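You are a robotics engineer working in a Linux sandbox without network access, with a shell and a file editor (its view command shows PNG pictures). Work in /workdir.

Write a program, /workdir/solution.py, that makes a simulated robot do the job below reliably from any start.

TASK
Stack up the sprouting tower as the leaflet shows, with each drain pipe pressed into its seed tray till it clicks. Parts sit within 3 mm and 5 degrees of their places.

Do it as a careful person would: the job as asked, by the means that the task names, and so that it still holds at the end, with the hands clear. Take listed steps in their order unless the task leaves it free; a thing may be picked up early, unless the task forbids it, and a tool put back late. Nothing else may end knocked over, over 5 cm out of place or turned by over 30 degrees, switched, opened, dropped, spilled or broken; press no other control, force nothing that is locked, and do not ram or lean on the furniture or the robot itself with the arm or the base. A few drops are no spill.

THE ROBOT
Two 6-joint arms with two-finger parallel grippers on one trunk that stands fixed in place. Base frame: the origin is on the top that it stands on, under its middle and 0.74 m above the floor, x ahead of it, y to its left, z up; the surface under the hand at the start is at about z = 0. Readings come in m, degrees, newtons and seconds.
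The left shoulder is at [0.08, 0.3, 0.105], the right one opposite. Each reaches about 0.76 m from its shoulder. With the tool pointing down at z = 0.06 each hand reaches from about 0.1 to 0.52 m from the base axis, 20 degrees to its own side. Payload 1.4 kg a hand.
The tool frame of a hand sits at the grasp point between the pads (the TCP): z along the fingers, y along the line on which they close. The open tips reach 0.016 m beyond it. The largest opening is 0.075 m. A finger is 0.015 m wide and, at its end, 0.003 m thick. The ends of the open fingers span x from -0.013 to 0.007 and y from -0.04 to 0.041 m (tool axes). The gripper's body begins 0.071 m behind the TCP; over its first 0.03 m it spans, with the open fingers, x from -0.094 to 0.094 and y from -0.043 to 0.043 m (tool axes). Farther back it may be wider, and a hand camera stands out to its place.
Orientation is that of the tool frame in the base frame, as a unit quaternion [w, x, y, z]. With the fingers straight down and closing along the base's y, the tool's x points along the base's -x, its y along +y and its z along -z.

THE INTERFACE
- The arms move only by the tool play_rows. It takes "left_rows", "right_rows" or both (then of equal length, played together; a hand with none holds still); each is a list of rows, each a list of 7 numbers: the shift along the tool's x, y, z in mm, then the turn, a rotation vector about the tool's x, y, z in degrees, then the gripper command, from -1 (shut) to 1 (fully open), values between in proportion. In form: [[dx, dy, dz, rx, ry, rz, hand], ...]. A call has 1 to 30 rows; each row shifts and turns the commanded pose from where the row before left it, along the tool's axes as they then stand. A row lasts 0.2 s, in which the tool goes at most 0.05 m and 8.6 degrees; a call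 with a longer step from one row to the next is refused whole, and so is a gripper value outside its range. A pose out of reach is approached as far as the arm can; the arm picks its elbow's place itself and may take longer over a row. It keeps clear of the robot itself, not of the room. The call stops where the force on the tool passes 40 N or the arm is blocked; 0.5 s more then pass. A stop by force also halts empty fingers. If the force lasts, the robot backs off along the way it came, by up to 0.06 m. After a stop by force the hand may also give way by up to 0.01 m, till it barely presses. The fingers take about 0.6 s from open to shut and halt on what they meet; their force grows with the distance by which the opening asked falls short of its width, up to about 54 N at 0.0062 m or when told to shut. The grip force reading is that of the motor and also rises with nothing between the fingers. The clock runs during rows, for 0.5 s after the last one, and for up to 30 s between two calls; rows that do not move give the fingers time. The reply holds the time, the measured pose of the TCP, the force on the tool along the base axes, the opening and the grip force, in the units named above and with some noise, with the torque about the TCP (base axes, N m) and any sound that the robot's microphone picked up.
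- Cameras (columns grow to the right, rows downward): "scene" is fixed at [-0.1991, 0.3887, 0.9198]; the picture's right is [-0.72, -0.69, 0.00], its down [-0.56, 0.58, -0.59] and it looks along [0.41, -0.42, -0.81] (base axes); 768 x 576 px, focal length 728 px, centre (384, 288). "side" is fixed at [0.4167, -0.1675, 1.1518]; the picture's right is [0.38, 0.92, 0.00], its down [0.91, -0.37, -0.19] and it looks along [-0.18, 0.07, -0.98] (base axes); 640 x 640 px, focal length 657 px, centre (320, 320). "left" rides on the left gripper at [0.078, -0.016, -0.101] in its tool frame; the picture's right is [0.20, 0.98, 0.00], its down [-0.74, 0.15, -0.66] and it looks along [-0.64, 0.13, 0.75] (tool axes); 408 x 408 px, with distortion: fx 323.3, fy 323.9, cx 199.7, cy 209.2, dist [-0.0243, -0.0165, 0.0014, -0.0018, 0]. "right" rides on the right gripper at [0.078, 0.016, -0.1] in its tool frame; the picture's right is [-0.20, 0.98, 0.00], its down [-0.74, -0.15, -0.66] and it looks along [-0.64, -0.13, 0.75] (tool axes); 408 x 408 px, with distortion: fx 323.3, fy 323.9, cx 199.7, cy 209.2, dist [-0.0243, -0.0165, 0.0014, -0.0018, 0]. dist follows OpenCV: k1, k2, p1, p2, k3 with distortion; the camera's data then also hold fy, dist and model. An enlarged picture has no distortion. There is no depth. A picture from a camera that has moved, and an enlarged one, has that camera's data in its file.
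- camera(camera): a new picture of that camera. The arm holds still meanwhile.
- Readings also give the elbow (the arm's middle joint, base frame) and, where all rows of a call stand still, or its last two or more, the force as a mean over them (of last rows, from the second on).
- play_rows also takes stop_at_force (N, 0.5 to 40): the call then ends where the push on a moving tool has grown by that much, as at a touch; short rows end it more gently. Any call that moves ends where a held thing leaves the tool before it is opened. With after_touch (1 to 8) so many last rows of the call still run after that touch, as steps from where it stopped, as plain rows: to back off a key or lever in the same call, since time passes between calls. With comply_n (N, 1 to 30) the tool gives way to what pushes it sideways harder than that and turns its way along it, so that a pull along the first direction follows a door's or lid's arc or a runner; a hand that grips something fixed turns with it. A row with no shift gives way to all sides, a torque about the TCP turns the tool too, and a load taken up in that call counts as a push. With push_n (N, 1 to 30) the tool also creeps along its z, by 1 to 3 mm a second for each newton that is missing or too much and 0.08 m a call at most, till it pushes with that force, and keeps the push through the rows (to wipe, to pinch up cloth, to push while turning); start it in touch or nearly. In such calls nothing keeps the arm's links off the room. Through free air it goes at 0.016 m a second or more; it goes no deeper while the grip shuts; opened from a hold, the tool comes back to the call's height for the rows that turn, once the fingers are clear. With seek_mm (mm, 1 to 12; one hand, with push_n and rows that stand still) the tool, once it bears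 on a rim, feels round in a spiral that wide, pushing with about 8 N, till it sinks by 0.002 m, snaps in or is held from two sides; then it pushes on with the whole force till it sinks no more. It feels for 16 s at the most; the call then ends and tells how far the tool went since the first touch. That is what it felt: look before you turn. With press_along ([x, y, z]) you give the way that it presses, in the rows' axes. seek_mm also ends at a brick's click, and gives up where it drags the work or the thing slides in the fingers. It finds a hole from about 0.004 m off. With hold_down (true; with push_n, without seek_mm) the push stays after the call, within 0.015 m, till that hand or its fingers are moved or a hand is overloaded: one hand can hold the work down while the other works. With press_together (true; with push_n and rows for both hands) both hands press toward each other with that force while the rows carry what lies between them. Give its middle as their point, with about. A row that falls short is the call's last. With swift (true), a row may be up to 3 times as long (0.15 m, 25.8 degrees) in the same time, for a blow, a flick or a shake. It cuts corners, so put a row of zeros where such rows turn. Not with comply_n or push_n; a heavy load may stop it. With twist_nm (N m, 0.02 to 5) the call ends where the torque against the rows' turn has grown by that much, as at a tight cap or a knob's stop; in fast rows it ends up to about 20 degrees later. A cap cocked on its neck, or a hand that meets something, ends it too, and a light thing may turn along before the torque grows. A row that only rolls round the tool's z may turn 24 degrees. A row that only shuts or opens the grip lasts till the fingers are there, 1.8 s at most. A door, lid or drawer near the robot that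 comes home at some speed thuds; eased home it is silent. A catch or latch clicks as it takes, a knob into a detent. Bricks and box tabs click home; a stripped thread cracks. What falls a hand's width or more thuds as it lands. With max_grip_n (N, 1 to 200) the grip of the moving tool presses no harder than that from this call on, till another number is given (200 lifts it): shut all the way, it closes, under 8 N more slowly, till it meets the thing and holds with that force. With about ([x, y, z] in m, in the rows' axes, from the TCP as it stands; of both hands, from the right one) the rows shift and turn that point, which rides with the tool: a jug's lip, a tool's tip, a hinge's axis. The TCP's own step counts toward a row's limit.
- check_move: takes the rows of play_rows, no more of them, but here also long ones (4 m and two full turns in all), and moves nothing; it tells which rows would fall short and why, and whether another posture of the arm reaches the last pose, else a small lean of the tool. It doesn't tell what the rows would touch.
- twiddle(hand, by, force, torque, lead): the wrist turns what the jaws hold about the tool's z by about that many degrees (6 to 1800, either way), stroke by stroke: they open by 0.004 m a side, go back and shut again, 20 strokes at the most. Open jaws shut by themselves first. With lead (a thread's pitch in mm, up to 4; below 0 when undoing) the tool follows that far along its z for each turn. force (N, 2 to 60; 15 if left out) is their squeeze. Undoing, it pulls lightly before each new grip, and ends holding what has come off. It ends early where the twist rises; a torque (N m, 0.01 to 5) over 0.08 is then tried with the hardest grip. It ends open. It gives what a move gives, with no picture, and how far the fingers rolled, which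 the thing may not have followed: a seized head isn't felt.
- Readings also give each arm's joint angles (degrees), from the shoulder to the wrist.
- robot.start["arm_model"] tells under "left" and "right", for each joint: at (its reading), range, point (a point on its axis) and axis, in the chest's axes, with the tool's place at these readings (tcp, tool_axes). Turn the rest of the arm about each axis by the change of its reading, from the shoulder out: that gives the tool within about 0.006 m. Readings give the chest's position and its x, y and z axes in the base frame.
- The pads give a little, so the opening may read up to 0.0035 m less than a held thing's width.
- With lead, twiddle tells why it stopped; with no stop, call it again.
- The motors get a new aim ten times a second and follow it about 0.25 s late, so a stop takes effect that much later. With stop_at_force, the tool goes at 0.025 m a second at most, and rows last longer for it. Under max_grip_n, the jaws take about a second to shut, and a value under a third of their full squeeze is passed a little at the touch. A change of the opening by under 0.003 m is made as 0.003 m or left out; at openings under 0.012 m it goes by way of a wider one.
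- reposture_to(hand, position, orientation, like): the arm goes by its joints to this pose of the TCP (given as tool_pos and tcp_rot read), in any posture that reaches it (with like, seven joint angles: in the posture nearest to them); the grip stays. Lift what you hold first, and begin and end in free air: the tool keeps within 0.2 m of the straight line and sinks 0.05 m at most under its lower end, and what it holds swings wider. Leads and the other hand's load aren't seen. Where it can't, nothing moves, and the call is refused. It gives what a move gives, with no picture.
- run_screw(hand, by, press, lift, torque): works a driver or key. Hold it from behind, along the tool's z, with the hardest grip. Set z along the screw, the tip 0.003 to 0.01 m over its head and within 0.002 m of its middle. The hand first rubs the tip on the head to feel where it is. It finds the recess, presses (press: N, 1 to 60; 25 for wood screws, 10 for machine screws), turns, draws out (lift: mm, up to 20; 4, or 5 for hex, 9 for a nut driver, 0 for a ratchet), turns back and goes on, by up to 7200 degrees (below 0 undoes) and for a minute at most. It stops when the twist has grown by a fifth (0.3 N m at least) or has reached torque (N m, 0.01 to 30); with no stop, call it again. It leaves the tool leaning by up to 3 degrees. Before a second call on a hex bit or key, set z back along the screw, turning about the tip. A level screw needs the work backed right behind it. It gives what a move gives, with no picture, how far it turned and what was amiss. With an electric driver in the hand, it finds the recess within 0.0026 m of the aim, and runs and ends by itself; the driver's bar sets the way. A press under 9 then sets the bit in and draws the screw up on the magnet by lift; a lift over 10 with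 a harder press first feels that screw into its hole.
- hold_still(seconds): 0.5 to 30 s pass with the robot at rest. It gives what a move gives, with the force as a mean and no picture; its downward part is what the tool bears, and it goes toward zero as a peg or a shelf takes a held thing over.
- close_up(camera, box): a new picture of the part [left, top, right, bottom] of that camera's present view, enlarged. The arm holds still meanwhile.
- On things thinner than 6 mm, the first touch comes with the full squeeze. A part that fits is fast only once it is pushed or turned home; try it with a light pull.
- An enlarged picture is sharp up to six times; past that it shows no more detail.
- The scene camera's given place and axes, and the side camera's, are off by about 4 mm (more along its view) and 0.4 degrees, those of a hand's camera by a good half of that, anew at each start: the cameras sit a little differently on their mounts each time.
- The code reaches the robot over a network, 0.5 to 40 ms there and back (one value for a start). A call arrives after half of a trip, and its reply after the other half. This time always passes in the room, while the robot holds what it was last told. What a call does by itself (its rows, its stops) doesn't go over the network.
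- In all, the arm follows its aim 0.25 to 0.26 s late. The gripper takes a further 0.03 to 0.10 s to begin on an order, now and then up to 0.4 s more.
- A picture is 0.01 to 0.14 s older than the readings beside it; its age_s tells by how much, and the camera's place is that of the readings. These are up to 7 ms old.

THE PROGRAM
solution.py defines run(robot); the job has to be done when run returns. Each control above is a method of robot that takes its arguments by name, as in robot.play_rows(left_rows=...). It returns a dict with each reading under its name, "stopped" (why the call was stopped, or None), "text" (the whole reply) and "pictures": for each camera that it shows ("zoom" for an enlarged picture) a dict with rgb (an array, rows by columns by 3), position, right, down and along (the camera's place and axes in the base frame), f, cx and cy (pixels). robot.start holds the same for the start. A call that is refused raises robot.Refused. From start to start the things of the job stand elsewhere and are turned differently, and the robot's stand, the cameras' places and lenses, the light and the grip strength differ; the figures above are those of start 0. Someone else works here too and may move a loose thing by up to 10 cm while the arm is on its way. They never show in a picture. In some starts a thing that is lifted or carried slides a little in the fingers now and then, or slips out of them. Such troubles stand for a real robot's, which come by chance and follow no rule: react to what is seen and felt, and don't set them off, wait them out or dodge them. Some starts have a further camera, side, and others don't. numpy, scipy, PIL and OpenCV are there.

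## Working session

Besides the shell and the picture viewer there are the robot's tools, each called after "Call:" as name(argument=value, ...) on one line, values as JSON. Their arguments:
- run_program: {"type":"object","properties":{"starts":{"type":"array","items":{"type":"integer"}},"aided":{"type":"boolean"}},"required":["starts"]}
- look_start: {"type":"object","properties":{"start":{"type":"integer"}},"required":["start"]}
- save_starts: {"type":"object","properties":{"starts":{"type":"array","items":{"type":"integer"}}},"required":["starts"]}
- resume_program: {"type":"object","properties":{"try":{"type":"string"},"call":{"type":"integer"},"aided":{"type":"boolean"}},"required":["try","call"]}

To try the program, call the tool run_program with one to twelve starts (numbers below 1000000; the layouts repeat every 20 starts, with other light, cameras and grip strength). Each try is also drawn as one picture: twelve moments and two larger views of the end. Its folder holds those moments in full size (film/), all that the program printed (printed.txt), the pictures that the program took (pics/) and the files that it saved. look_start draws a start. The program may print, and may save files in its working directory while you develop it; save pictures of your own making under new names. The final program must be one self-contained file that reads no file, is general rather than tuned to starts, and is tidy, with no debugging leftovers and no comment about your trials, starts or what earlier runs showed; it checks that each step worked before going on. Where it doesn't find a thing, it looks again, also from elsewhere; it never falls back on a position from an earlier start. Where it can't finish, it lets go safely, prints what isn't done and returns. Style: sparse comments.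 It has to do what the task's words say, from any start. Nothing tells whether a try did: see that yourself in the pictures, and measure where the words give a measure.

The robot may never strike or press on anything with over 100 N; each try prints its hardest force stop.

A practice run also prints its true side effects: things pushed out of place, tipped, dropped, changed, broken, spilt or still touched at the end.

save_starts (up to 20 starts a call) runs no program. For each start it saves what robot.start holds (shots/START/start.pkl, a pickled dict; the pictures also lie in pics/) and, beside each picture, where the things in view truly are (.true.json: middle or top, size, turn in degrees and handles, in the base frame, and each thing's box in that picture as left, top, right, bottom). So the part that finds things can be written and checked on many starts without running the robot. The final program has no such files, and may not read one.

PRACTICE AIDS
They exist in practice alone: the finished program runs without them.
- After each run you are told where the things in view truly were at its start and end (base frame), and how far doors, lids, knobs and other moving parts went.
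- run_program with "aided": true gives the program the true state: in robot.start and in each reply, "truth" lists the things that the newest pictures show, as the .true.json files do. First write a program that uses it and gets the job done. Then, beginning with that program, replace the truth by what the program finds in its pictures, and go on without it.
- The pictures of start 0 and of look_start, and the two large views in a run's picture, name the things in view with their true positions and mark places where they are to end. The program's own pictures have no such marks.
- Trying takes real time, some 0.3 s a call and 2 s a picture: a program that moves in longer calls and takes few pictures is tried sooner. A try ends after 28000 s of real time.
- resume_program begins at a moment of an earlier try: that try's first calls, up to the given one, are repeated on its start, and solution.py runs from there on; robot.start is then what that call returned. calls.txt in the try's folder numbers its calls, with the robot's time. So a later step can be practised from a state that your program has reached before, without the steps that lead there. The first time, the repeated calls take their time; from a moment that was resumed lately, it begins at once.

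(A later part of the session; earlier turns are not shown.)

```bash
cd /workdir; cat src/g_room.py
```

```text
# ---------------------------------------------------------------- the map of the room

COUNT = {BASIN: 1, TRAY: 3, PIPE: 3, MESH: 3, BELL: 3, LID: 1}
TABLE = box((-1, 2), (-2, 2), (-0.2, 0))
CLUTTER = box((0.1, 0.7), (-0.8, 0.8), (0, 0.06))
MAST = [bar([0, 0, 0], [0, 0, 0.06], 0.048), bar([-0.01, 0, 0.1], [-0.15, 0, 0.8], 0.033)]
BOARD = box((-BOARD_HALF, BOARD_HALF), (-BOARD_HALF, BOARD_HALF), (0, BOARD_TOP))
SOCKET = Shape("socket", "dark", [(5.4, 0), (9.4, 0), (9.4, 9, 0.5), (6.4, 9, 0.4), (5.4, 8, 0.5)])
SOCKET_PLACES = [(-0.045, y, BOARD_TOP) for y in (-0.028, -0.072, -0.116)]
STAND = Convex(np.vstack([LEAFLET_FACE, LEAFLET_FACE[[0, 3]] + [0.2, 0, 0]]))
BEHIND_STAND = box((0.22, 0.5), (-1.2, 1.2), (0, 1))
TABLE_END = -0.63  # the table reaches at least this far to the right, and a wall may stand where it ends
BESIDE_BOARD = box((-0.5, 0.5), (0.33, 0.9), (0, 0.1))


def carrying(a, b):
    """The least motion that takes the body a to where b is."""
    R = turn_onto(a.axis, b.axis)
    return pose(R, b.origin - R @ a.origin)


class Room:
    """Where things are, as the first camera that saw them has it."""

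    def __init__(self):
        self.loose, self.tower, self.sockets = [], [], []
        self.plates, self.table_end = {}, TABLE_END
        self.supports, self.fixtures, self.screens = [TABLE], [], []

    def find_furniture(self, view, offset):
        free = open_mask(view, view.hiders)
        for name, face, colour, low, high in (("leaflet", LEAFLET_FACE, "white", (0.35, -0.35), (0.68, 0.1)),
                                              ("tray board", BOARD_FACE, "dark", (0.2, -0.08), (0.5, 0.3)),
                                              ("mesh board", BOARD_FACE, "dark", (0.2, -0.58), (0.5, -0.2))):
            if self.plates.get(name, (None, 0))[1] < 0.3:
                T, quality = find_plate(view, face, colour, free, np.array(low), np.array(high))
                if quality > self.plates.get(name, (None, 0.2 if colour == "white" else 0.1))[1]:
                    self.plates[name] = (shifted(T, -offset * [1, 1, 0]), quality)
        places = {name: T for name, (T, _) in self.plates.items()}
        self.supports = [TABLE] + [BOARD.moved(T) for name, T in places.items() if name != "leaflet"]
        self.table_end = min(self.table_end, table_end(view, free))
        self.fixtures, self.screens = MAST + [box((-1, 1), (-2, self.table_end), (0, 1))], list(MAST)
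        if "leaflet" in places:
            self.screens.append(STAND.moved(places["leaflet"], 0.006))
            self.fixtures += [STAND.moved(places["leaflet"], 0.003), BEHIND_STAND.moved(places["leaflet"])]
        if "tray board" in places:
            self.sockets = [body_at(SOCKET, apply(places["tray board"], p)) for p in SOCKET_PLACES]
            self.fixtures.append(BESIDE_BOARD.moved(places["tray board"]))

    def parts(self, shape):
        return [b for b in self.loose if b.shape is shape]

    def missing(self):
        return [shape for shape, n in COUNT.items() if sum(b.shape is shape for b in self.loose + self.tower) < n]

    def base(self):
        return [b for b in self.tower if b.shape in (BASIN, TRAY)][-1]

    def tiers(self, base):
        """The trays and the basin from the top down, given where the topmost of them is seen."""
        return [b.moved(carrying(self.base(), base)) for b in self.tower[::-1] if b.shape in (BASIN, TRAY)]

    def contents(self, base):
        """What lies in the topmost tray, given where that is seen."""
        return [b.moved(carrying(self.base(), base)) for b in self.tower[self.tower.index(self.base()) + 1:]]

    def outline(self, base):
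        """The tower's trays as one solid, and its basin, given where the topmost of them is seen."""
        *trays, basin = self.tiers(base)
        return [Body(STACKS[len(trays) - 1], base.T), basin] if trays else [basin]

    def grounded(self, body, eye):
        """The body, slid along the line of sight till it rests on the table or a board."""
        ray = (body.middle - eye) / (eye[2] - body.middle[2])
        rings, supports = apply(body.T, body.shape.rings()), Obstacles([TABLE] if body.shape is BASIN else self.supports)
        for drop in np.arange(-0.02, 0.02, 0.0005):
            if supports.clearance(np.c_[rings + ray * drop, np.zeros(len(rings))], 0.001) < 0.0003:
                return body.moved(translation(ray * drop))
        return body

    def recognise(self, eye, view, group, spot, others):
        """Take a closer look at a patch of colour; gives the part that it is, if any."""
        close = eye.look(hull(body_at(group[0], spot, UP, group[0].middle[2]), 0.014), view.hiders)
        options = []
        for shape in group:
            point = close.on_level(close.project(spot), 0.005 + eye.offset[2] + shape.middle[2])
            body = identify(close, shape, point, others, 0.006)
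            if body.score > 0.5 and body.seen > 60:
                colour = {TRAY: 0.25, LID: -0.25}.get(shape, 0) * greenness(close, body)
                options.append((body.score + colour, body))
        if options:
            rank, body = max(options, key=lambda o: o[0])
            if rank > 0.55 and share_seen(close, body) > 0.4:
                return body

    def view(self, eye, hiders):
        return eye.look(None, hiders + [s.moved(translation(eye.offset)) for s in self.screens])

    def in_view(self, eye, view, parts, share):
        """Those of the parts that this view shows: each with its body there and what stands round it."""
        placed = {b: b.moved(translation(eye.offset)) for b in self.loose + self.tower}
        for part in parts:
            others = [body for b, body in placed.items() if b is not part and not b.shape.small]
            if share_seen(view, placed[part], others) > share:
                yield part, placed[part], others

    def register(self, eye, view, near=None):
        """Learn a camera's offset from the parts that it sees; with `near`, from those round that point."""
        offsets = []
        parts = [b for b in self.loose + self.tower[:len(self.tower) == 1] if near is not None or not b.shape.small]
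        parts.sort(key=lambda b: 0 if near is None else np.linalg.norm(b.middle - near))
        for part, body, others in self.in_view(eye, view, parts, 0.55):
            if part.shape.small:
                middle = nearest_patch(view, body, 0.25)
            else:
                seen = fit(body, [view], np.diag([0.012, 0.012, 0.004]), 4, others)
                middle = seen.middle if seen.score > 0.5 else None
            if middle is not None:
                offsets.append((middle - part.middle) * [1, 1, 0])
            if len(offsets) == 5:
                break
        if offsets:
            offsets = np.array(offsets)
            votes = np.exp(-0.5 * (cdist(offsets, offsets) / 0.008) ** 2)
            best = np.argmax(votes.sum(1) - 20 * np.linalg.norm(offsets - eye.offset, axis=1))
            eye.offset = np.clip(votes[best] @ offsets / votes[best].sum(), -0.035, 0.035)

    def forget_moved(self, eye, view):
        for part, body, others in list(self.in_view(eye, view, self.loose + self.tower[:len(self.tower) == 1], 0.65)):
            if part.shape.small:
                there = colour_share(view, body) > 0.35
            else:
                seen = fit(body, [view], 0.004, 3, others)
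                there = seen.score > 0.4 and np.linalg.norm(seen.middle - body.middle) < 0.012
            if not there:
                (self.loose if part in self.loose else self.tower).remove(part)

    def search(self, eye, view, wanted, slack=0.0):
        """Add the wanted kinds of part that this view shows and the map lacks. The view may be off by `slack`."""
        shift = translation(eye.offset)
        for group in ((TRAY, LID), (MESH, BASIN), (BELL,), (PIPE,)):
            if not set(group) & set(wanted) & set(self.missing()):
                continue
            known = [b.moved(shift) for b in self.loose + self.tower]
            free = open_mask(view, view.hiders, -0.004 if group[0].colour == "white" else 0.02)
            for spot in colour_spots(view, group[0], free, known):
                guess = body_at(group[0], spot, UP, group[0].middle[2])
                if set(group) & set(self.missing()) and not any(b.shape in group and self.overlap(guess, b, slack) for b in known):
                    body = self.recognise(eye, view, group, spot, [b for b in known if not b.shape.small])
                    if body is not None and body.shape in self.missing() and not any(self.overlap(body, b, slack) for b in known):
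                        known.append(body)
                        self.enter(self.grounded(body.moved(inv(shift)), view.eye - eye.offset))

    def enter(self, body):
        if body.shape is BASIN:
            self.tower = [body_at(BASIN, body.origin * [1, 1, 0])]
        else:
            self.loose.append(body)

    @staticmethod
    def overlap(a, b, slack=0.0):
        near = 0.011 + slack * (a.shape is b.shape) if a.shape.small or b.shape.small else 0.06
        return np.linalg.norm(a.middle - b.middle) < near
```

```bash
cd /workdir; sed -n 288,590p src/h_job.py
```

```text
        direct = {(arm, hold): self.placing(arm, hold.body, hold.opening)[0] + LEFT_HANDICAP.get(shape, 3) * (arm is self.left)
                  for arm in self.arms for hold in HOLDS[shape] if hold.use == "place"}
        costs = {}
        for arm in self.arms:
            passed_on = 3 + min(cost + h.cost for (a, h), cost in direct.items() if a is not arm)
            for hold in HOLDS[shape]:
                onward = passed_on if hold.use == "pass" else direct.get((arm, hold), DETOUR)
                costs[arm, hold] = hold.cost + min(onward, DETOUR)
        return costs

    def easiest(self, part, costs, limit=np.inf, extra=()):
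        """The cost, arm and hold of the best way to take a part; no arm if there is none under the limit."""
        best = (limit, None, None)
        for (arm, hold), cost in sorted(costs.items(), key=lambda c: c[1]):
            cost += sum(1 + 1 * (a is arm) + 2 * (a is arm and h is hold) for p, a, h in self.tried if Room.overlap(p, part))
            if cost < best[0]:
                best = min(best, (cost + self.picking(arm, part, hold, extra)[0], arm, hold), key=lambda b: b[0])
        return best

    def astray(self):
        return [b for b in self.room.loose if offset_in(self.base(), b)[0] < BASIN.radius]

    def hemmed_in(self, part):
        """Would a small part be hard to get at once the tower has grown?"""
        near = part.shape.small and offset_in(self.base(), part)[0] < 0.2 and sum(Room.overlap(t[0], part) for t in self.tried) < 3
        return near and self.easiest(part, self.ways(part.shape), DETOUR, [seated(TRAY, self.base())])[1] is None

    def in_the_way(self, shape):
        """A part that must be moved away before this step, and the arm and hold for that."""
        astray = self.astray()
        for part in self.room.loose:
            if part.shape is not shape and (part in astray if astray else shape is TRAY and self.hemmed_in(part)):
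                _, arm, hold = self.easiest(part, {(arm, hold): hold.cost for arm in self.arms for hold in HOLDS[part.shape]})
                if arm is not None:
                    return part, arm, hold

    def choose(self, shape):
        """The part, arm and hold for this step. Parts that would be harder to get later go first."""
        costs, options = self.ways(shape), []
        parts = [b for b in self.astray() if b.shape is shape] or self.room.parts(shape)
        for part in parts:
            cost, arm, hold = self.easiest(part, costs)
            if shape is TRAY:
                cost -= 15 * np.linalg.norm(part.origin - arm_base("right"))
            else:
                cost += 40 * min(offset_in(self.base(), part)[0], 0.2)
            options.append((cost, part, arm, hold))
        cost, *choice = min(options, key=lambda o: o[0], default=(np.inf,))
        if cost == np.inf:
            for part in parts:
                self.examine(part)
            raise Setback(f"no way to get at a {shape.name}")
        return choice

    # ---- taking

    def sight(self, arm, expected, others, hiders=()):
        """A first look at a part that should be near where it is expected."""
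        shape = expected.shape
        if not shape.small:
            view = arm.look(hull(expected, 0.025), hiders)
            seen = refind(expected, view, others)
            return seen if seen.score > 0.45 and seen.support > 15 else None
        view = arm.look(hull(expected, 0.03), hiders)
        large = [b for b in others if not b.shape.small]
        spots = colour_spots(view, shape, open_mask(view, view.hiders + large, expected.middle[2]), [], expected.middle[2])
        spots.sort(key=lambda p: np.linalg.norm(p - expected.middle))
        for spot, reach in [(p, 0.014) for p in spots[:1]] + [(expected.middle, 1)] + [(p, 0.03) for p in spots[:2]]:
            if np.linalg.norm(spot - expected.middle) < reach:
                close = arm.look(hull(body_at(shape, spot, UP, shape.middle[2]), 0.011), hiders)
                guesses = [fit(expected.moved(translation(spot - expected.middle)), [close], 0.005, 6, around) for around in (large, others)]
                guesses.append(identify(close, shape, spot, large, 0.006))
                seen = likeliest(max((track(b, [close], 0.001, 2, around) for b in guesses), key=lambda b: b.score) for around in (large, others))
                if seen.score > (0.53 if shape is BELL else 0.58) and seen.seen > 80:
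                    return seen

    def close_in(self, arm, seen, T, hold, way, others, hiders=()):
        """Go in to the tool pose T at a part, correcting by sight on the way, and shut the fingers."""
        small = seen.shape.small
        size = {PIPE: 0.0007, BELL: 0.001}.get(seen.shape, 0.0015)
        outside, tip = 0.02 if small else 0.024, np.array([0, 0, 0.012])
        for lift in (outside + 0.012, outside, 0, 0, 0):
            goal = shifted(T, way * lift)
            goal = within_reach(arm.side, goal, 1.0) if lift > outside else goal
            if goal is None:
                continue
            arm.exit = way * (0.07 - lift)
            tolerance = leeway(size, way * size * (2.5 if lift else 0.8), T[:3, 1] * (0.0007 if lift else 0.002))
            if np.linalg.norm(goal[:3, 3] - arm.T[:3, 3]) > 0.004:
                arm.glide(goal, 0.008 if lift else 0.004, lift > 0)
            if lift <= outside:
                arm.settle(goal, tip, tolerance, 1.8)
            now = track(seen, [arm.look(hull(seen, 0.006), hiders)], 0.003 if lift else 0.0015, 3 if lift else 2, others)
            if not lift and now.seen < 40:
                now = seen
            if now.score < 0.4 or np.linalg.norm(now.middle - seen.middle) > (0.012 if lift else 0.005 if small else 0.008):
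                raise Setback(f"the {seen.shape.name} is not where it was")
            T, seen = carrying(seen, now) @ T, now
            miss = np.linalg.norm(gauge(tolerance) @ arm.error(T, tip)[:3])
            if not lift and miss < 1.6:
                break
        else:
            if miss > 3:
                raise Setback(f"the fingers did not get round the {seen.shape.name}")
        before = arm.T
        arm.set_opening(0)
        least = 0.005 if hold.use == "shift" else max(hold.width - 0.0042, 0.001)
        if not least < arm.opening < hold.width + (0.003 if small else 0.004):
            arm.set_opening(hold.opening)
            raise Setback(f"the fingers missed the {seen.shape.name}")
        arm.hold, arm.held, arm.goes = hold, squared(seen.moved(inv(before)), hold), 0

    def check_load(self, arm, view=None, others=()):
        """See how the held part lies in the fingers now; it can only have slid or swung between them."""
        body, R = arm.held.moved(arm.T), arm.T[:3, :3]
        view = view or arm.look(hull(body, 0.012))

        def within(start, shift, tilt):
            return track(start, [view], R * [shift, 0.0006, shift], R * [1.0, tilt, 1.0], others)

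        seen = within(body, 0.001, 2)
        if seen.score < 0.6:
            wider = max((within(within(body, s, t), 0.001, 2) for s, t in ((0.003, 7), (0.006, 16))), key=lambda b: b.score)
            seen = wider if wider.score > seen.score + 0.05 else seen
        if seen.score < 0.4:
            raise Setback(f"the {body.shape.name} can't be seen in the fingers")
        arm.held = seen.moved(inv(arm.T))
        return seen

    def anchor(self, arm, seen):
        """Map the things close to a small part by the same camera, for the room between them counts."""
        room = self.room
        sockets = sorted((b for b in room.sockets if not Room.overlap(b, seen.moved(translation(-arm.offset)))),
                         key=lambda b: np.linalg.norm(b.middle + arm.offset - seen.middle))
        for thing in room.tower[:1] + sockets[:1] + room.loose:
            body = thing.moved(translation(arm.offset))
            if body.distance(seen.middle[None])[0] > 0.028:
                continue
            others = [b.moved(translation(arm.offset)) for b in room.tower + room.loose if b is not thing] + [seen]
            view, spread = arm.look(hull(body, 0.012)), (-0.007, 0, 0.007) if thing.shape is SOCKET else (0,)
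            now = likeliest(track(body.moved(translation([x, y, 0])), [view], leeway(0.0008, np.eye(3)[:, :2] * 0.003), 1.5, others)
                            for x in spread for y in spread)
            now = track(now, [view], 0.001, 1, others)
            shift = (now.middle - body.middle) * [1, 1, 0]
            if now.score < (0.42 if thing.shape is SOCKET else 0.5) or now.support < 15:
                continue
            if thing.shape is BASIN:
                arm.offset = arm.offset + shift
            elif thing.shape is SOCKET:
                room.sockets = [b.moved(translation(shift)) for b in room.sockets]
            else:
                room.loose[room.loose.index(thing)] = thing.moved(translation(shift))

    def fetch(self, part, arm, hold):
        shape, room = part.shape, self.room
        self.tried.append((part, arm, hold))
        self.park(self.other(arm))
        arm.set_opening(max(hold.opening, 0.04))
        self.hover(arm, self.picking(arm, part, hold)[1], way_out(part), 0.045, 0.09)
        room.register(arm, room.view(arm, []), part.middle)
        room.loose.remove(part)
        others = [b.moved(translation(arm.offset)) for b in room.loose + room.tower]
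        seen = self.sight(arm, part.moved(translation(arm.offset)), others)
        if seen is None:
            raise Setback(f"the {shape.name} has gone from its place")
        arm.offset[2] = np.clip(seen.middle[2] - part.middle[2], -0.012, 0.012)
        found = seen.moved(translation(-arm.offset))
        twin = next((b for b in room.parts(shape) if Room.overlap(b, found, 0.005)), None)
        if twin and np.linalg.norm(twin.middle - found.middle) < np.linalg.norm(part.middle - found.middle):
            room.loose[room.loose.index(twin)], part = part, twin
        if np.linalg.norm(found.middle - part.middle) < 0.015 and angle(found.axis, part.axis) < 20:
            arm.offset = seen.middle - part.middle
        if shape.small:
            self.anchor(arm, seen)
        found = seen.moved(translation(-arm.offset))
        room.loose.append(found)
        T = self.picking(arm, found, hold, least=1.5)[1]
        if T is None:
            raise Setback(f"the {shape.name} lies otherwise than thought")
        if np.linalg.norm(rotvec(T[:3, :3] @ arm.T[:3, :3].T)) > 25:
            self.hover(arm, T, way_out(found), 0.045, 0.09)
            seen = self.sight(arm, seen, others) or seen
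            T = carrying(found.moved(translation(arm.offset)), seen) @ T
        arm.set_opening(hold.opening)
        others = [b.moved(translation(arm.offset)) for b in room.loose + room.tower if b is not found]
        self.close_in(arm, seen, T, hold, way_out(seen), others)
        room.loose.remove(found)
        self.withdraw(arm, way_out(seen) * 0.07)
        self.check_load(arm)
        return arm

    def meeting(self, giver, taker):
        """Poses in mid air at which the taker can get the part from the giver."""
        shape, rng, options = giver.held.shape, self.rng, []
        holds = [(h.cost + self.placing(taker, h.body, h.opening)[0], h) for h in HOLDS[shape] if h.use == "place"]
        holds = [h for h in sorted(holds, key=lambda h: h[0])[:6] if h[0] < np.inf]
        around = [Obstacles(self.surroundings(arm)[0] + [CLUTTER]) for arm in (giver, taker)]
        toward, nothing = bearing(arm_base(taker.side) - arm_base(giver.side)), Obstacles([])
        for n in range(400):
            if len(options) > 12 or options and n > 120:
                break
            point = rng.uniform([0.2, -0.06, 0.11], [0.4, 0.14, 0.22])
            rise = math.radians(rng.uniform(0, 80))
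            axis = heading(toward + rng.uniform(-70, 70)) * math.cos(rise) + UP * math.sin(rise)
            body = body_at(shape, point, axis)
            giving, G = best_pose(giver.side, giver.held, body, UP, (0.005,), OPEN / 2, around[0], nothing, 20)
            if G is None:
                continue
            q = inverse(giver.side, G)[0]
            if around[0].clearance(arm_points(giver.side, q, OPEN / 2), 0.02) < 0.02:
                continue
            partner = Obstacles(arm_solids(giver.side, q, giver.opening, 0.001))
            for cost, hold in holds:
                taking, T = best_pose(taker.side, hold.body, body, axis, (0.05, 0.02), hold.opening, partner, nothing, 15)
                if T is not None and around[1].clearance(arm_points(taker.side, inverse(taker.side, T)[0], hold.opening), 0.02) >= 0.02:
                    upward = (T @ taker.mount)[2, 2]
                    options.append((cost + giving + taking + 2 * max(upward + 0.3, 0), q, hold, inv(G) @ T))
        return min(options, key=lambda o: o[0])[1:] if options else None

    def hand_over(self, giver):
        """Pass the part on if there is a way; gives the arm that has it then."""
        taker, planned = self.other(giver), giver.held
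        meeting = self.meeting(giver, taker)
        if meeting is None:
            return giver
        q, hold, relative = meeting
        self.park(taker)
        self.travel(giver, q)
        giver.relax()
        body = self.check_load(giver)
        T = carrying(planned.moved(giver.T), body) @ giver.T @ relative
        taker.set_opening(0.045)
        self.hover(taker, T, body.axis, 0.055, 0.08)
        for seen in scan(taker.look(hull(body, 0.03)), body, 0.04)[:3]:
            hiders = hand_solids(carrying(body, seen) @ giver.T, giver.opening, 0.001)
            view = taker.look(hull(seen, 0.008), hiders)
            seen = track(ranged(seen, view, (0, -0.06, 0.06, -0.12, 0.12), 0.002, 4), [view], 0.001, 2)
            if seen.score > 0.55:
                break
        else:
            raise Setback(f"the {body.shape.name} can't be seen in the other hand")
        taker.set_opening(hold.opening)
        self.close_in(taker, seen, carrying(body, seen) @ T, hold, seen.axis, [], hiders)
        giver.hold = giver.held = None
        giver.set_opening(body.shape.radius * 2 + 0.018)
        self.withdraw(taker, seen.axis * 0.06)
        self.check_load(taker)
        return taker

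    # ---- putting

    def posts(self, spotter, busy):
        """Postures, the best first, from which the free arm's camera has a clear view of the top of the tower."""
        base, options = self.base().moved(translation(spotter.offset)), []
        target = base.at(base.shape.high + 0.01)
        rims = np.array([target + heading(a) * 0.06 + UP * z for a in range(0, 360, 20) for z in (0.05 - target[2], -0.012, 0.045)])
        obstacles = Obstacles(self.obstacles(spotter).solids + busy)
        lens, sight = spotter.mount[:3, 3] - WRIST_IN_TOOL, spotter.mount[:3, :3] @ unit([0, 1.2 * target[2] - 0.31, 1.0])
        for azimuth, radius, z, roll in self.rng.uniform([-140, 0.12, 0.08, -80], [140, 0.7, 0.3, 80], (6000, 4)):
            eye = wrist = arm_base(spotter.side) + heading(azimuth) * radius ** 2 + UP * (target[2] + z)
            if not 0.2 < np.linalg.norm(target - wrist) < 0.44:
                continue
            for _ in range(3):
                rise = 90 - angle(eye - target, UP)
                R = rot(target - eye, roll) @ tool_axes(bearing(target - eye), 65 - rise)
                R = turn_onto(R @ sight, target - eye) @ R
                eye = wrist + R @ lens
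            S, distance = pose(R, wrist - R @ WRIST_IN_TOOL), np.linalg.norm(target - eye)
            q, margin = inverse(spotter.side, S)
            if margin > 4 and abs(q[4]) < 75 and 12 < rise < 52 and distance > 0.19:
                balls = arm_points(spotter.side, q, OPEN)
                room = min(own_clearance(spotter.side, q, balls) + 0.01, obstacles.clearance(balls, 0.04))
                if room > 0.024:
                    view = View(spotter.camera.lens, S @ spotter.mount)
                    hidden = np.min([s.first_hit(view.eye, rims) for s in busy + hand_solids(S, OPEN)], 0) < 1
                    hidden |= ~view.inside(view.project(rims), 8)
                    options.append((4 * hidden.mean() + 3 * distance + ((rise - 30) / 22) ** 2 + (q[4] / 150) ** 2 - 20 * room, q))
                    if len(options) > 50:
                        break
        return [q for _, q in sorted(options, key=lambda o: o[0])]

    def post(self, spotter, arm, T):
        spotter.set_opening(OPEN)
        for q in self.posts(spotter, self.solids(arm)[:-1] + arm_solids(arm.side, inverse(arm.side, T)[0], arm.opening))[:4]:
            if self.try_travel(spotter, q):
                return spotter.relax()
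        raise Setback("no place from which to watch the tower")

    def watch(self, spotter, arm, seen, base):
        """A picture from the side of the part over the tower, which shows how the two arms' readings differ."""
        hiders = [s.moved(carrying(arm.held.moved(arm.T), seen)) for s in arm_solids(arm.side, arm.q, arm.opening, 0.002)]
        view = spotter.look(np.vstack([hull(base, 0.004), hull(seen, 0.008)]), hiders)
        seen = ranged(fit(seen, [view], 0.003, 2, [base]), view, (0, -0.013, 0.013), 0.001, 1, [base])
        if seen.score < 0.45:
            raise Setback(f"the {seen.shape.name} can't be seen over the tower")
        self.between_arms = carrying(arm.held.moved(arm.T), seen)
        return seen, view

    def find_tower(self, spotter, arm, base):
        """See the tower from the side: gives its top tier, and that tier moved a little toward the basin's axis."""
        room = self.room
        seen = self.check_load(arm).moved(carrying(self.base().moved(translation(arm.offset)), base))
        view = spotter.look(np.vstack([hull(base, 0.04), hull(seen, 0.04)]))
```

```bash
cd /workdir; cat src/d_arm.py src/e_find.py
```

```text
# ---------------------------------------------------------------- one arm

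OPEN = 0.075
STICTION = np.array([0.3, 0.7, 1.0, 0.9, 0.7, 0.8])
SAG = np.array([0.0, 0.6, 2.0, 0.6, 0.0, 0.0])  # how much more it may take to raise a joint
JITTER = np.array([0.12, 0.18, 0.18, 0.12, 0.1, 0.1])
LAG = np.array([0.0, 0.0, 0.0, 0.44, 0.44, 0.44])
JOINT_SETS = [[j for j in range(6) if k >> j & 1] for k in range(1, 64)]


class Setback(Exception):
    """A step went wrong in a way that a fresh look and another try may put right."""


def friction(side, q):
    """How far below and above each joint its aim must usually lie for it to slip; that grows with the weight it bears."""
    T, joints = forward(side, q)
    wrist, tool = (np.array([joints[3], T[:3, 3]]) - arm_base(side)) @ heading(q[0])
    band = np.array([-STICTION, STICTION])
    band[:, 1] += np.array([-3.6, 1.7]) * max(wrist - 0.13, 0)
    band[0, 3] -= 3 * max(tool - wrist - 0.04, 0)
    return band


def between(A, B, s):
    turn = from_rotvec(rotvec(A[:3, :3].T @ B[:3, :3]) * s)
    return pose(A[:3, :3] @ turn, A[:3, 3] + (B[:3, 3] - A[:3, 3]) * s)


def shifted(T, d):
    return pose(T[:3, :3], T[:3, 3] + d)


def swung(side, T, point, shift):
    """The pose T, shifted, and tipped about a point of the tool by as much as leaves the elbow as it was."""
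    q, goal = inverse(side, T)[0], shifted(T, shift)
    pivot, most = apply(goal, point), 300 * np.linalg.norm(shift)

    def tipped(deg):
        R = rot(heading(q[0] + 90), deg)
        return pose(R, pivot - R @ pivot) @ goal

    a, b = (inverse(side, tipped(deg))[0][2] - q[2] for deg in (0, 1))
    return tipped(np.clip(a / (a - b or 1), -most, most))


def steps_between(A, B, shift, turn):
    return max(np.linalg.norm(B[:3, 3] - A[:3, 3]) / shift, np.linalg.norm(rotvec(A[:3, :3].T @ B[:3, :3])) / turn)


def line(A, B, shift=0.012, turn=3.0):
    n = max(1, math.ceil(steps_between(A, B, shift, turn)))
    return [between(A, B, (i + 1) / n) for i in range(n)]


def camera_pose(picture):
    axes = np.array([picture["right"], picture["down"], picture["along"]], float).T
    return pose(Rotation.from_matrix(axes).as_matrix(), picture["position"])


class Link:
    """The line to the robot. An arm at rest creeps a little, so every reply is read for both arms."""

    def __init__(self, robot):
        self.robot, self.start, self.arms = robot, robot.start, []

    def call(self, control, **arguments):
        try:
            reply = getattr(self.robot, control)(**arguments)
        except self.robot.Refused as refusal:
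            raise Setback(f"{control} was refused: {refusal}")
        if control != "close_up":
            for arm in self.arms:
                arm.read(reply)
        return reply


class Camera:
    """offset is how far things appear in it from where the room's map has them."""

    def __init__(self, link, name):
        picture = link.start["pictures"][name]
        self.link, self.name, self.offset = link, name, np.zeros(3)
        self.lens = {k: picture[k] for k in ("f", "cx", "cy", "rgb")}
        self.T = camera_pose(picture)

    def picture(self, points):
        """A picture of the part of the view that shows these points, or of all of it."""
        view = View(self.lens, self.T)
        low, high = np.zeros(2), view.size
        if points is not None:
            uv = view.project(points)
            half = np.clip(((uv.max(0) - uv.min(0)) / view.size).max() / 2, 1 / 12, 1 / 2) * view.size
            middle = np.clip((uv.max(0) + uv.min(0)) / 2, half, view.size - half)
            low, high = middle - half, middle + half
        return self.link.call("close_up", camera=self.name, box=[int(round(v)) for v in (*low, *high)])["pictures"]["zoom"]

    def look(self, points=None, hiders=()):
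        return View(self.picture(points), self.T, hiders)


class Arm:
    """Moves one arm in spite of its joints' friction: each joint is aimed past its goal by what it takes to slip.

    held is the part in the fingers, in the tool's frame, and goes counts the tries made with it;
    exit is the shift that takes the hand out of a tight place.
    """

    def __init__(self, link, side):
        self.link, self.side = link, side
        self.camera, self.clicked = Camera(link, side), False
        self.read(link.start)
        link.arms.append(self)
        self.aim, self.grip = self.T, 1.0
        self.mount = inv(self.T) @ self.camera.T
        self.bias = np.zeros((2, 6))
        self.offset, self.tower_offset, self.blind = np.zeros(3), None, 0.005
        self.hold = self.held = self.exit = None
        self.goes = 0

    def read(self, reply):
        w, x, y, z = reply[self.side + "_tcp_rot"]
        self.T = pose(Rotation.from_quat([x, y, z, w]).as_matrix(), reply[self.side + "_tool_pos"])
        a, s = reply[self.side + "_joint angles"], 1 if self.side == "right" else -1
        self.q = np.array([s * a[0], a[1], a[3], a[4], s * (90 - a[5]), -s * a[6]], float)
        self.opening = reply[self.side + "_grip_width"]
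        self.clicked |= any(sound in str(reply.get("heard")) for sound in ("snap", "click"))

    def sync(self):
        """Make the aim known again, by setting it to where the tool is."""
        x, y, z, w = map(float, Rotation.from_matrix(self.T[:3, :3]).as_quat())
        self.aim = self.T
        with contextlib.suppress(Setback):
            self.link.call("reposture_to", hand=self.side, position=self.T[:3, 3].tolist(), orientation=[w, x, y, z])

    def play(self, aims, grips=None, **options):
        rows, poses, last = [], [], self.aim
        for i, aim in enumerate(aims):
            for T in line(last, aim, 0.048, 8.3):
                step, last = inv(last) @ T, T
                rows.append([*map(float, step[:3, 3] * 1e3), *map(float, rotvec(step[:3, :3])),
                             self.grip if grips is None else float(grips[i])])
                poses.append(T)
        self.grip = rows[-1][6]
        size = math.ceil(len(rows) / math.ceil(len(rows) / 30))
        for i in range(0, len(rows), size):
            reply = self.link.call("play_rows", **{self.side + "_rows": rows[i:i + size]}, **options)
            self.aim = poses[i:i + size][-1]
            if reply["stopped"] or "out of reach" in reply["text"]:
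                self.sync()
                raise Setback(f"the {self.side} arm stopped: {reply['stopped'] or 'out of reach'}")

    def lead(self):
        return inverse(self.side, self.aim)[0] - self.q

    def slip(self, q=None):
        return friction(self.side, self.q if q is None else q) + self.bias

    def follow(self, path, rest=1):
        """Go through a list of joint angles, one for each row; each joint is on the point of slipping before it moves."""
        path, lead, aims = np.array([self.q, *path]), np.clip(self.lead(), *self.slip()), []
        for k, q in enumerate(path):
            ahead = path[k:] - path[max(k - 1, 0)]
            coming = ahead[(np.abs(ahead) > 0.08).argmax(0), range(6)]
            down, up = self.slip(q)
            lead = np.where(coming > 0.08, up, np.where(coming < -0.08, down, lead))
            lag = LAG * (path[min(k + 1, len(path) - 1)] - q)
            aims.append(forward(self.side, np.clip(q + lead + lag, Q_LOW, Q_HIGH))[0])
        self.play(aims + aims[-1:] * rest)

    def sweep(self, corners):
        path = []
        for a, b in zip(corners, corners[1:]):
            n = int(np.abs((b - a) * [1, 1, 0.9, 0.8, 0.7, 0.6]).max() / 3.5) + 2
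            path += [a + (b - a) * (1 - math.cos(math.pi * (k + 1) / n)) / 2 for k in range(n)]
        self.follow(path, 2)

    def glide(self, goal, shift=0.012, free=True):
        before, path = self.q, [inverse(self.side, T)[0] for T in line(self.T, goal, shift, shift * 250)]
        self.follow(path, 2)
        if free and np.abs(path[-1] - self.q).max() < 0.6:
            self.learn(before, 0.4)

    def learn(self, before, least):
        lead, usual, moved = self.lead(), friction(self.side, self.q), self.q - before
        for j in np.flatnonzero((np.abs(moved) > least) & (moved * (lead - self.slip().mean(0)) > 0)):
            way = int(moved[j] > 0)
            self.bias[way, j] = np.clip((self.bias[way, j] + lead[j] - usual[way, j]) / 2, -0.6 - SAG[j] / 2, 0.6)

    def nudge(self, e, J):
        """A small step against the error e, by the joints that will do it most surely; J is their effect on it."""
        before, lead, slip, options = self.q, self.lead(), self.slip(), []
        for js in JOINT_SETS:
            change = np.zeros(6)
            change[js] = np.linalg.solve(J[:, js].T @ J[:, js] + 0.05 * np.eye(len(js)), J[:, js].T @ e)
            way = np.sign(change)
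            slack = np.maximum(way * (np.where(way > 0, slip[1], slip[0]) - lead) - 1.3 * JITTER, 0) * np.abs(way)
            noise = (J ** 2).sum(0) * (JITTER * np.where(slack > 0.1, 1, 0.6)) ** 2
            options.append((((e - J @ change) ** 2).sum() + 0.5 * noise[js].sum() + 0.05 * change @ change, js, way * slack + 0.75 * change))
        low, high = friction(self.side, before)
        lead = np.clip(lead + min(options, key=lambda o: o[0])[2], np.minimum(low, slip[0]) - 1.2 - SAG, np.maximum(high, slip[1]) + 1.2)
        self.play([forward(self.side, np.clip(before + lead, Q_LOW, Q_HIGH))[0]])
        self.learn(before, 0.15)

    def error(self, goal, point):
        return np.r_[apply(goal, point) - apply(self.T, point), rotvec(goal[:3, :3] @ self.T[:3, :3].T)]

    def settle(self, goal, point, tolerance, turn, tries=9):
        """Bring a point of the tool to its place at the goal."""
        W = np.eye(6) / turn
        W[:3, :3] = gauge(tolerance)
        for _ in range(tries):
            e = W @ self.error(goal, point)
            if max(np.linalg.norm(e[:3]), np.linalg.norm(e[3:])) < 1:
                return
            self.nudge(e, W @ jacobian(self.side, self.q, apply(self.T, point)))

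    def creep(self, place, way, point, tolerance, turn):
        """Take a point of the tool to a place, along a line that runs that way; False if something holds it up.

        The elbow stays still, for it would set off with a jerk.
        """
        start, shift = self.T, place - apply(self.T, point)
        for left in np.linspace(shift @ way, 0, max(math.ceil(shift @ way / 0.0023), 1) + 1)[1:]:
            goal = swung(self.side, start, point, shift - way * left)
            self.settle(goal, point, tolerance, turn, 4 if left else 6)
            if self.error(goal, point)[:3] @ way > 0.0025:
                return False
        return True

    def relax(self):
        """Take the strain off the joints, so that they stay where they are."""
        self.play(line(self.aim, forward(self.side, np.clip(self.q + self.slip().mean(0), Q_LOW, Q_HIGH))[0], 0.02, 6.0))

    def set_opening(self, opening, **options):
        self.grip = float(np.clip(2 * opening / OPEN - 1, -1, 1))
        self.play([self.aim], **options)

    def look(self, points=None, hiders=()):
        self.camera.T = self.T @ self.mount
        picture = self.camera.picture(points)
        return View(picture, self.T @ self.mount, [*hand_solids(self.T, self.opening, self.blind), *hiders])


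def hull(body, margin):
    """Points round a body, for framing it in a picture."""
    a = np.linspace(0, 2 * np.pi, 12, endpoint=False)
    r, s = body.shape.radius + margin, body.shape
    return apply(body.T, [(r * math.cos(t), r * math.sin(t), z) for t in a for z in (s.low - margin, s.high + margin)])


# ---------------------------------------------------------------- finding things

AREA = np.array([[0.06, -0.70], [0.64, 0.46]])
BOARD_HALF, BOARD_TOP = 0.135, 0.008
BOARD_FACE = np.array([(a * BOARD_HALF, b * BOARD_HALF, BOARD_TOP) for a, b in ((-1, -1), (1, -1), (1, 1), (-1, 1))])
LEAFLET_FACE = np.array([(0, -0.21, 0), (0.153, -0.21, 0.265), (0.153, 0.21, 0.265), (0, 0.21, 0)])
LYING_TILT = {PIPE: 98.0, BELL: 90.0}


def wood_mask(view):
    r, g, b = np.moveaxis(view.rgb, 2, 0)
    return (r > g) & (g > b) & (b > 0.25 * r) & (b < 0.75 * r) & (g > 0.6 * r) & (g < 0.9 * r)


def colour_mask(view, colour):
    if colour == "dark":
        return colour_match(view.rgb, "white") * (1 - colour_mask(view, "white"))
    mask = colour_match(view.rgb, colour)
    if colour == "white":
        wood = wood_mask(view)
        blue = view.rgb[..., 2]
        level = np.median(blue[wood]) if wood.mean() > 0.03 else np.percentile(blue, 35)
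        mask = mask * ramp(blue, 1.35 * level, 1.6 * level)
    return mask.astype(np.float32)


def open_mask(view, hiders, z=0.02):
    """Where the picture shows the level z with nothing in the way."""
    w, h = (view.size // 6).astype(int)
    uv = (np.dstack(np.meshgrid(np.arange(w), np.arange(h))).reshape(-1, 2) + 0.5) * view.size / [w, h]
    points = view.on_level(uv, z)
    free = view.ray(uv)[:, 2] < -0.15
    for hider in hiders:
        if free.any():
            free[free] = hider.first_hit(view.eye, points[free]) > 1
    return cv2.resize(free.reshape(h, w).astype(np.float32), tuple(view.size.astype(int)))


def silhouette(view, body):
    mask = np.zeros(view.rgb.shape[:2], np.uint8)
    t = np.linspace(0, 2 * np.pi, 24, endpoint=False)
    shape = body.shape
    for pair in np.stack([shape.a, shape.b], 1)[shape.normal[:, 0] > 0.01]:
        uv = view.project(apply(body.T, np.vstack([np.c_[r * np.cos(t), r * np.sin(t), 0 * t + z] for r, z in pair])))
        cv2.fillConvexPoly(mask, cv2.convexHull(np.clip(uv, -5000, 5000).astype(np.int32)), 1)
    return mask


def colour_share(view, body):
    inside = silhouette(view, body)
    return (colour_mask(view, body.shape.colour) * inside).sum() / max(inside.sum(), 1)


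def colour_spots(view, shape, free, known, z=None):
    """Places where the picture has a patch of the shape's colour and size that no known body accounts for."""
    mask = colour_mask(view, shape.colour)
    for body in known:
        mask[cv2.dilate(silhouette(view, body), np.ones((5, 5))) > 0] = 0
    cell, z = max(shape.radius / 8, 0.002), BOARD_TOP + shape.middle[2] if z is None else z
    x, y = np.meshgrid(*(np.arange(a, b, cell) for a, b in AREA.T))
    points = np.dstack([x, y, 0 * x + z])
    uv = view.project(points)
    seen = (view.sample(uv, free) * view.inside(uv) * (view.depth(points) > 0.03)).astype(np.float32)
    blur = 0.4 * cell * view.f / max(view.eye[2], 0.1)
    cover = view.sample(uv, cv2.GaussianBlur(mask, (0, 0), blur)) * seen
    n = int(2.4 * shape.extent / cell) + 1
    r = np.hypot(*np.mgrid[-n:n + 1, -n:n + 1]) * cell

    def share(region):
        kernel = np.float32(region / region.sum())
        weight = cv2.filter2D(seen, -1, kernel, borderType=cv2.BORDER_CONSTANT)
        return cv2.filter2D(cover, -1, kernel, borderType=cv2.BORDER_CONSTANT) / np.maximum(weight, 0.55)

    gap = 1.25 if shape.radius > 0.03 else 1.7
    score = share(r < 0.95 * shape.radius) - 0.8 * share((r > gap * shape.extent) & (r < (gap + 0.35) * shape.extent))
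    size = int(shape.radius / cell) | 1
    peak = (score >= cv2.dilate(score, np.ones((size, size)))) & (score > (0.15 if shape is MESH else 0.3))
    return list(points[peak][np.argsort(-score[peak])][:8])


def nearest_patch(view, body, least=0.1):
    """Where a small body would be if it were the patch of its colour next to where it is expected."""
    scale = view.f / view.depth(body.middle)
    r = body.shape.radius * scale
    mask = colour_mask(view, body.shape.colour)
    score = cv2.GaussianBlur(mask, (0, 0), 0.6 * r) - cv2.GaussianBlur(mask, (0, 0), 2 * r)
    v, u = np.indices(mask.shape)
    at = view.project(body.middle)
    score *= np.exp(-0.5 * (np.hypot(u - at[0], v - at[1]) / (0.018 * scale)) ** 2)
    _, best, _, uv = cv2.minMaxLoc(score)
    if best > least:
        return view.eye + view.ray(uv) * view.depth(body.middle)


def resting_axes(shape):
    lying = [rot(UP, a) @ rot([0, 1, 0], LYING_TILT[shape]) @ UP for a in range(0, 360, 15)] if shape in LYING_TILT else []
    return [UP, -UP] + lying if shape is not BASIN else [UP]


def identify(view, shape, point, others=(), depth_doubt=0.004):
    """The pose in which a shape that rests near this point fits the picture best."""
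    guesses = [body_at(shape, point, axis, shape.middle[2]) for axis in resting_axes(shape)]
    ray = unit(point - view.eye)
    if shape not in LYING_TILT:
        fits = [fit(g, [view], np.diag([0.013, 0.013, depth_doubt]), 6, others) for g in guesses]
        return max((fit(f, [view], 0.002, 3, others) for f in fits), key=lambda f: f.support * (1 if f.axis[2] > 0 else 0.6))
    mask, free = colour_mask(view, shape.colour), open_mask(view, list(others) + view.hiders, point[2])
    scale = view.f / view.depth(point)
    shrink = min(1.0, 1500 / scale)
    pad = int(0.04 * scale * shrink)
    signed = cv2.copyMakeBorder(cv2.resize((2 * mask - 1) * free, None, fx=shrink, fy=shrink, interpolation=cv2.INTER_AREA),
                                pad, pad, pad, pad, cv2.BORDER_CONSTANT)
    ranked, reach = [], int(0.008 * scale * shrink)
    for guess in guesses:
        outline = cv2.resize(silhouette(view, guess).astype(np.float32), None, fx=shrink, fy=shrink, interpolation=cv2.INTER_AREA)
        x, y, w, h = cv2.boundingRect((outline > 0).astype(np.uint8))
        if w:
            window = signed[y + pad - reach:y + pad + h + reach, x + pad - reach:x + pad + w + reach]
            _, overlap, _, at = cv2.minMaxLoc(cv2.matchTemplate(window, outline[y:y + h, x:x + w], cv2.TM_CCORR))
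            moved = view.on_level(view.project(point) + (np.array(at) - reach) / shrink, point[2])
            ranked.append((overlap, guess.moved(pose(np.eye(3), moved - point))))
    ranked = [guess for _, guess in sorted(ranked, key=lambda r: -r[0])]
    chosen = []
    for guess in ranked:
        if len(chosen) < 5 and all(angle(guess.axis, c.axis) > 25 for c in chosen):
            chosen.append(guess)
    doubt = 0.0015 * np.eye(3) + depth_doubt * np.outer(ray, ray)
    fits = [fit(guess, [view], doubt, 9, others) for guess in chosen] + [fit(g, [view], 0.005, 3, others) for g in guesses[:2]]
    return max(fits, key=lambda f: f.score * min(1, f.seen / 80))


def greenness(view, body):
    """Above zero for the trays' yellowish green, below zero for the lid's."""
    r, g, b = view.rgb[(silhouette(view, body) > 0) & (colour_match(view.rgb, "green") > 0.9)].T
    return float(np.clip((np.median((r - b) / g) - 0.08) / 0.06, -1, 1)) if len(g) else 0.0


def share_seen(view, body, others=()):
    points = apply(body.T, body.shape.rings(10))
    free = view.inside(view.project(points)) & (view.depth(points) > 0.03)
    for hider in [*view.hiders, *others]:
        if free.any():
            free[free] = hider.first_hit(view.eye, points[free]) > 1
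    return free.mean()


def find_plate(view, corners, colour, free, low, high):
    """Where a flat four-cornered face of that colour stands: its pose on the table, and how well it fits."""
    mask = cv2.GaussianBlur(colour_mask(view, colour), (0, 0), 1.5)
    rest = wood_mask(view).astype(np.float32) if colour == "dark" else 1 - mask
    rim = np.vstack([np.linspace(a, b, 24)[1:-1] for a, b in zip(corners, np.roll(corners, -1, 0))])
    inward = np.repeat([unit(d) for d in np.roll(corners, -2, 0) - np.roll(corners, -1, 0)], 22, 0)
    best = (low + high) / 2
    for span, step, turns, band in (((high - low) / 2, 0.008, (-10, -5, 0, 5, 10), 0.009), ((0.009, 0.009), 0.0015, range(-4, 5), 0.004)):
        x, y = np.meshgrid(*(c + np.arange(-s, s + 1e-6, step) for c, s in zip(best, span)))
        places, options = np.c_[x.ravel(), y.ravel(), 0 * x.ravel()], []
        for yaw in np.add(turns, best[2] if len(best) > 2 else 0):
            inner, outer = (view.project(places[:, None] + (rim + s * band * inward) @ rot(UP, yaw).T) for s in (1, -1))
            score = view.sample(inner, mask) * view.sample(outer, rest) * view.sample(inner, free) * view.inside(inner) * view.inside(outer)
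            k = score.mean(1).argmax()
            options.append((score[k].mean(), *places[k, :2], yaw))
        quality, *best = max(options)
    return pose(rot(UP, best[2]), [best[0], best[1], 0]), quality


def table_end(view, free):
    """How far to the right the picture shows the table's wood."""
    y, x = np.meshgrid(np.arange(-0.45, -0.95, -0.005), np.arange(0.0, 0.62, 0.01), indexing="ij")
    uv = view.project(np.dstack([x, y, 0 * x]))
    seen, rgb = (view.sample(uv, free) > 0.9) & view.inside(uv), view.sample(uv) + 1
    warmth = 1 - rgb[..., 2] / rgb[..., 0]
    usual = np.median((1 - view.rgb[..., 2] / (view.rgb[..., 0] + 1))[wood_mask(view)])
    wood = (seen & (warmth > max(0.8 * usual, 0.33))).sum(1)
    return y[(wood > 4) & (wood > 0.4 * seen.sum(1)), 0].min(initial=0)


def fingertip(view):
    """The end of the finger that rises from the foot of an enlarged picture, if it stands out clearly."""
    red = cv2.GaussianBlur(view.rgb[..., 0], (0, 0), 1.2)
    h, w = red.shape
    behind = np.percentile(red[:h // 3, w // 4:-w // 4], 3)
    labels = cv2.connectedComponents((red < 0.72 * behind).astype(np.uint8))[1]
    finger = labels == 1 + np.bincount(labels[-h // 8:, w // 4:-w // 4].ravel(), minlength=2)[1:].argmax()
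    rows, mm = np.flatnonzero(finger.any(1)), view.f / 138
    if not len(rows) or not h / 4 < rows[0] < 0.7 * h:
        return None
    band = finger[rows[0] + int(mm):rows[0] + int(2 * mm)]
    if 3.7 < band.sum(1).mean() / mm < 4.8:
        return np.array([np.nonzero(band)[1].mean() + 0.5, rows[0]])
```

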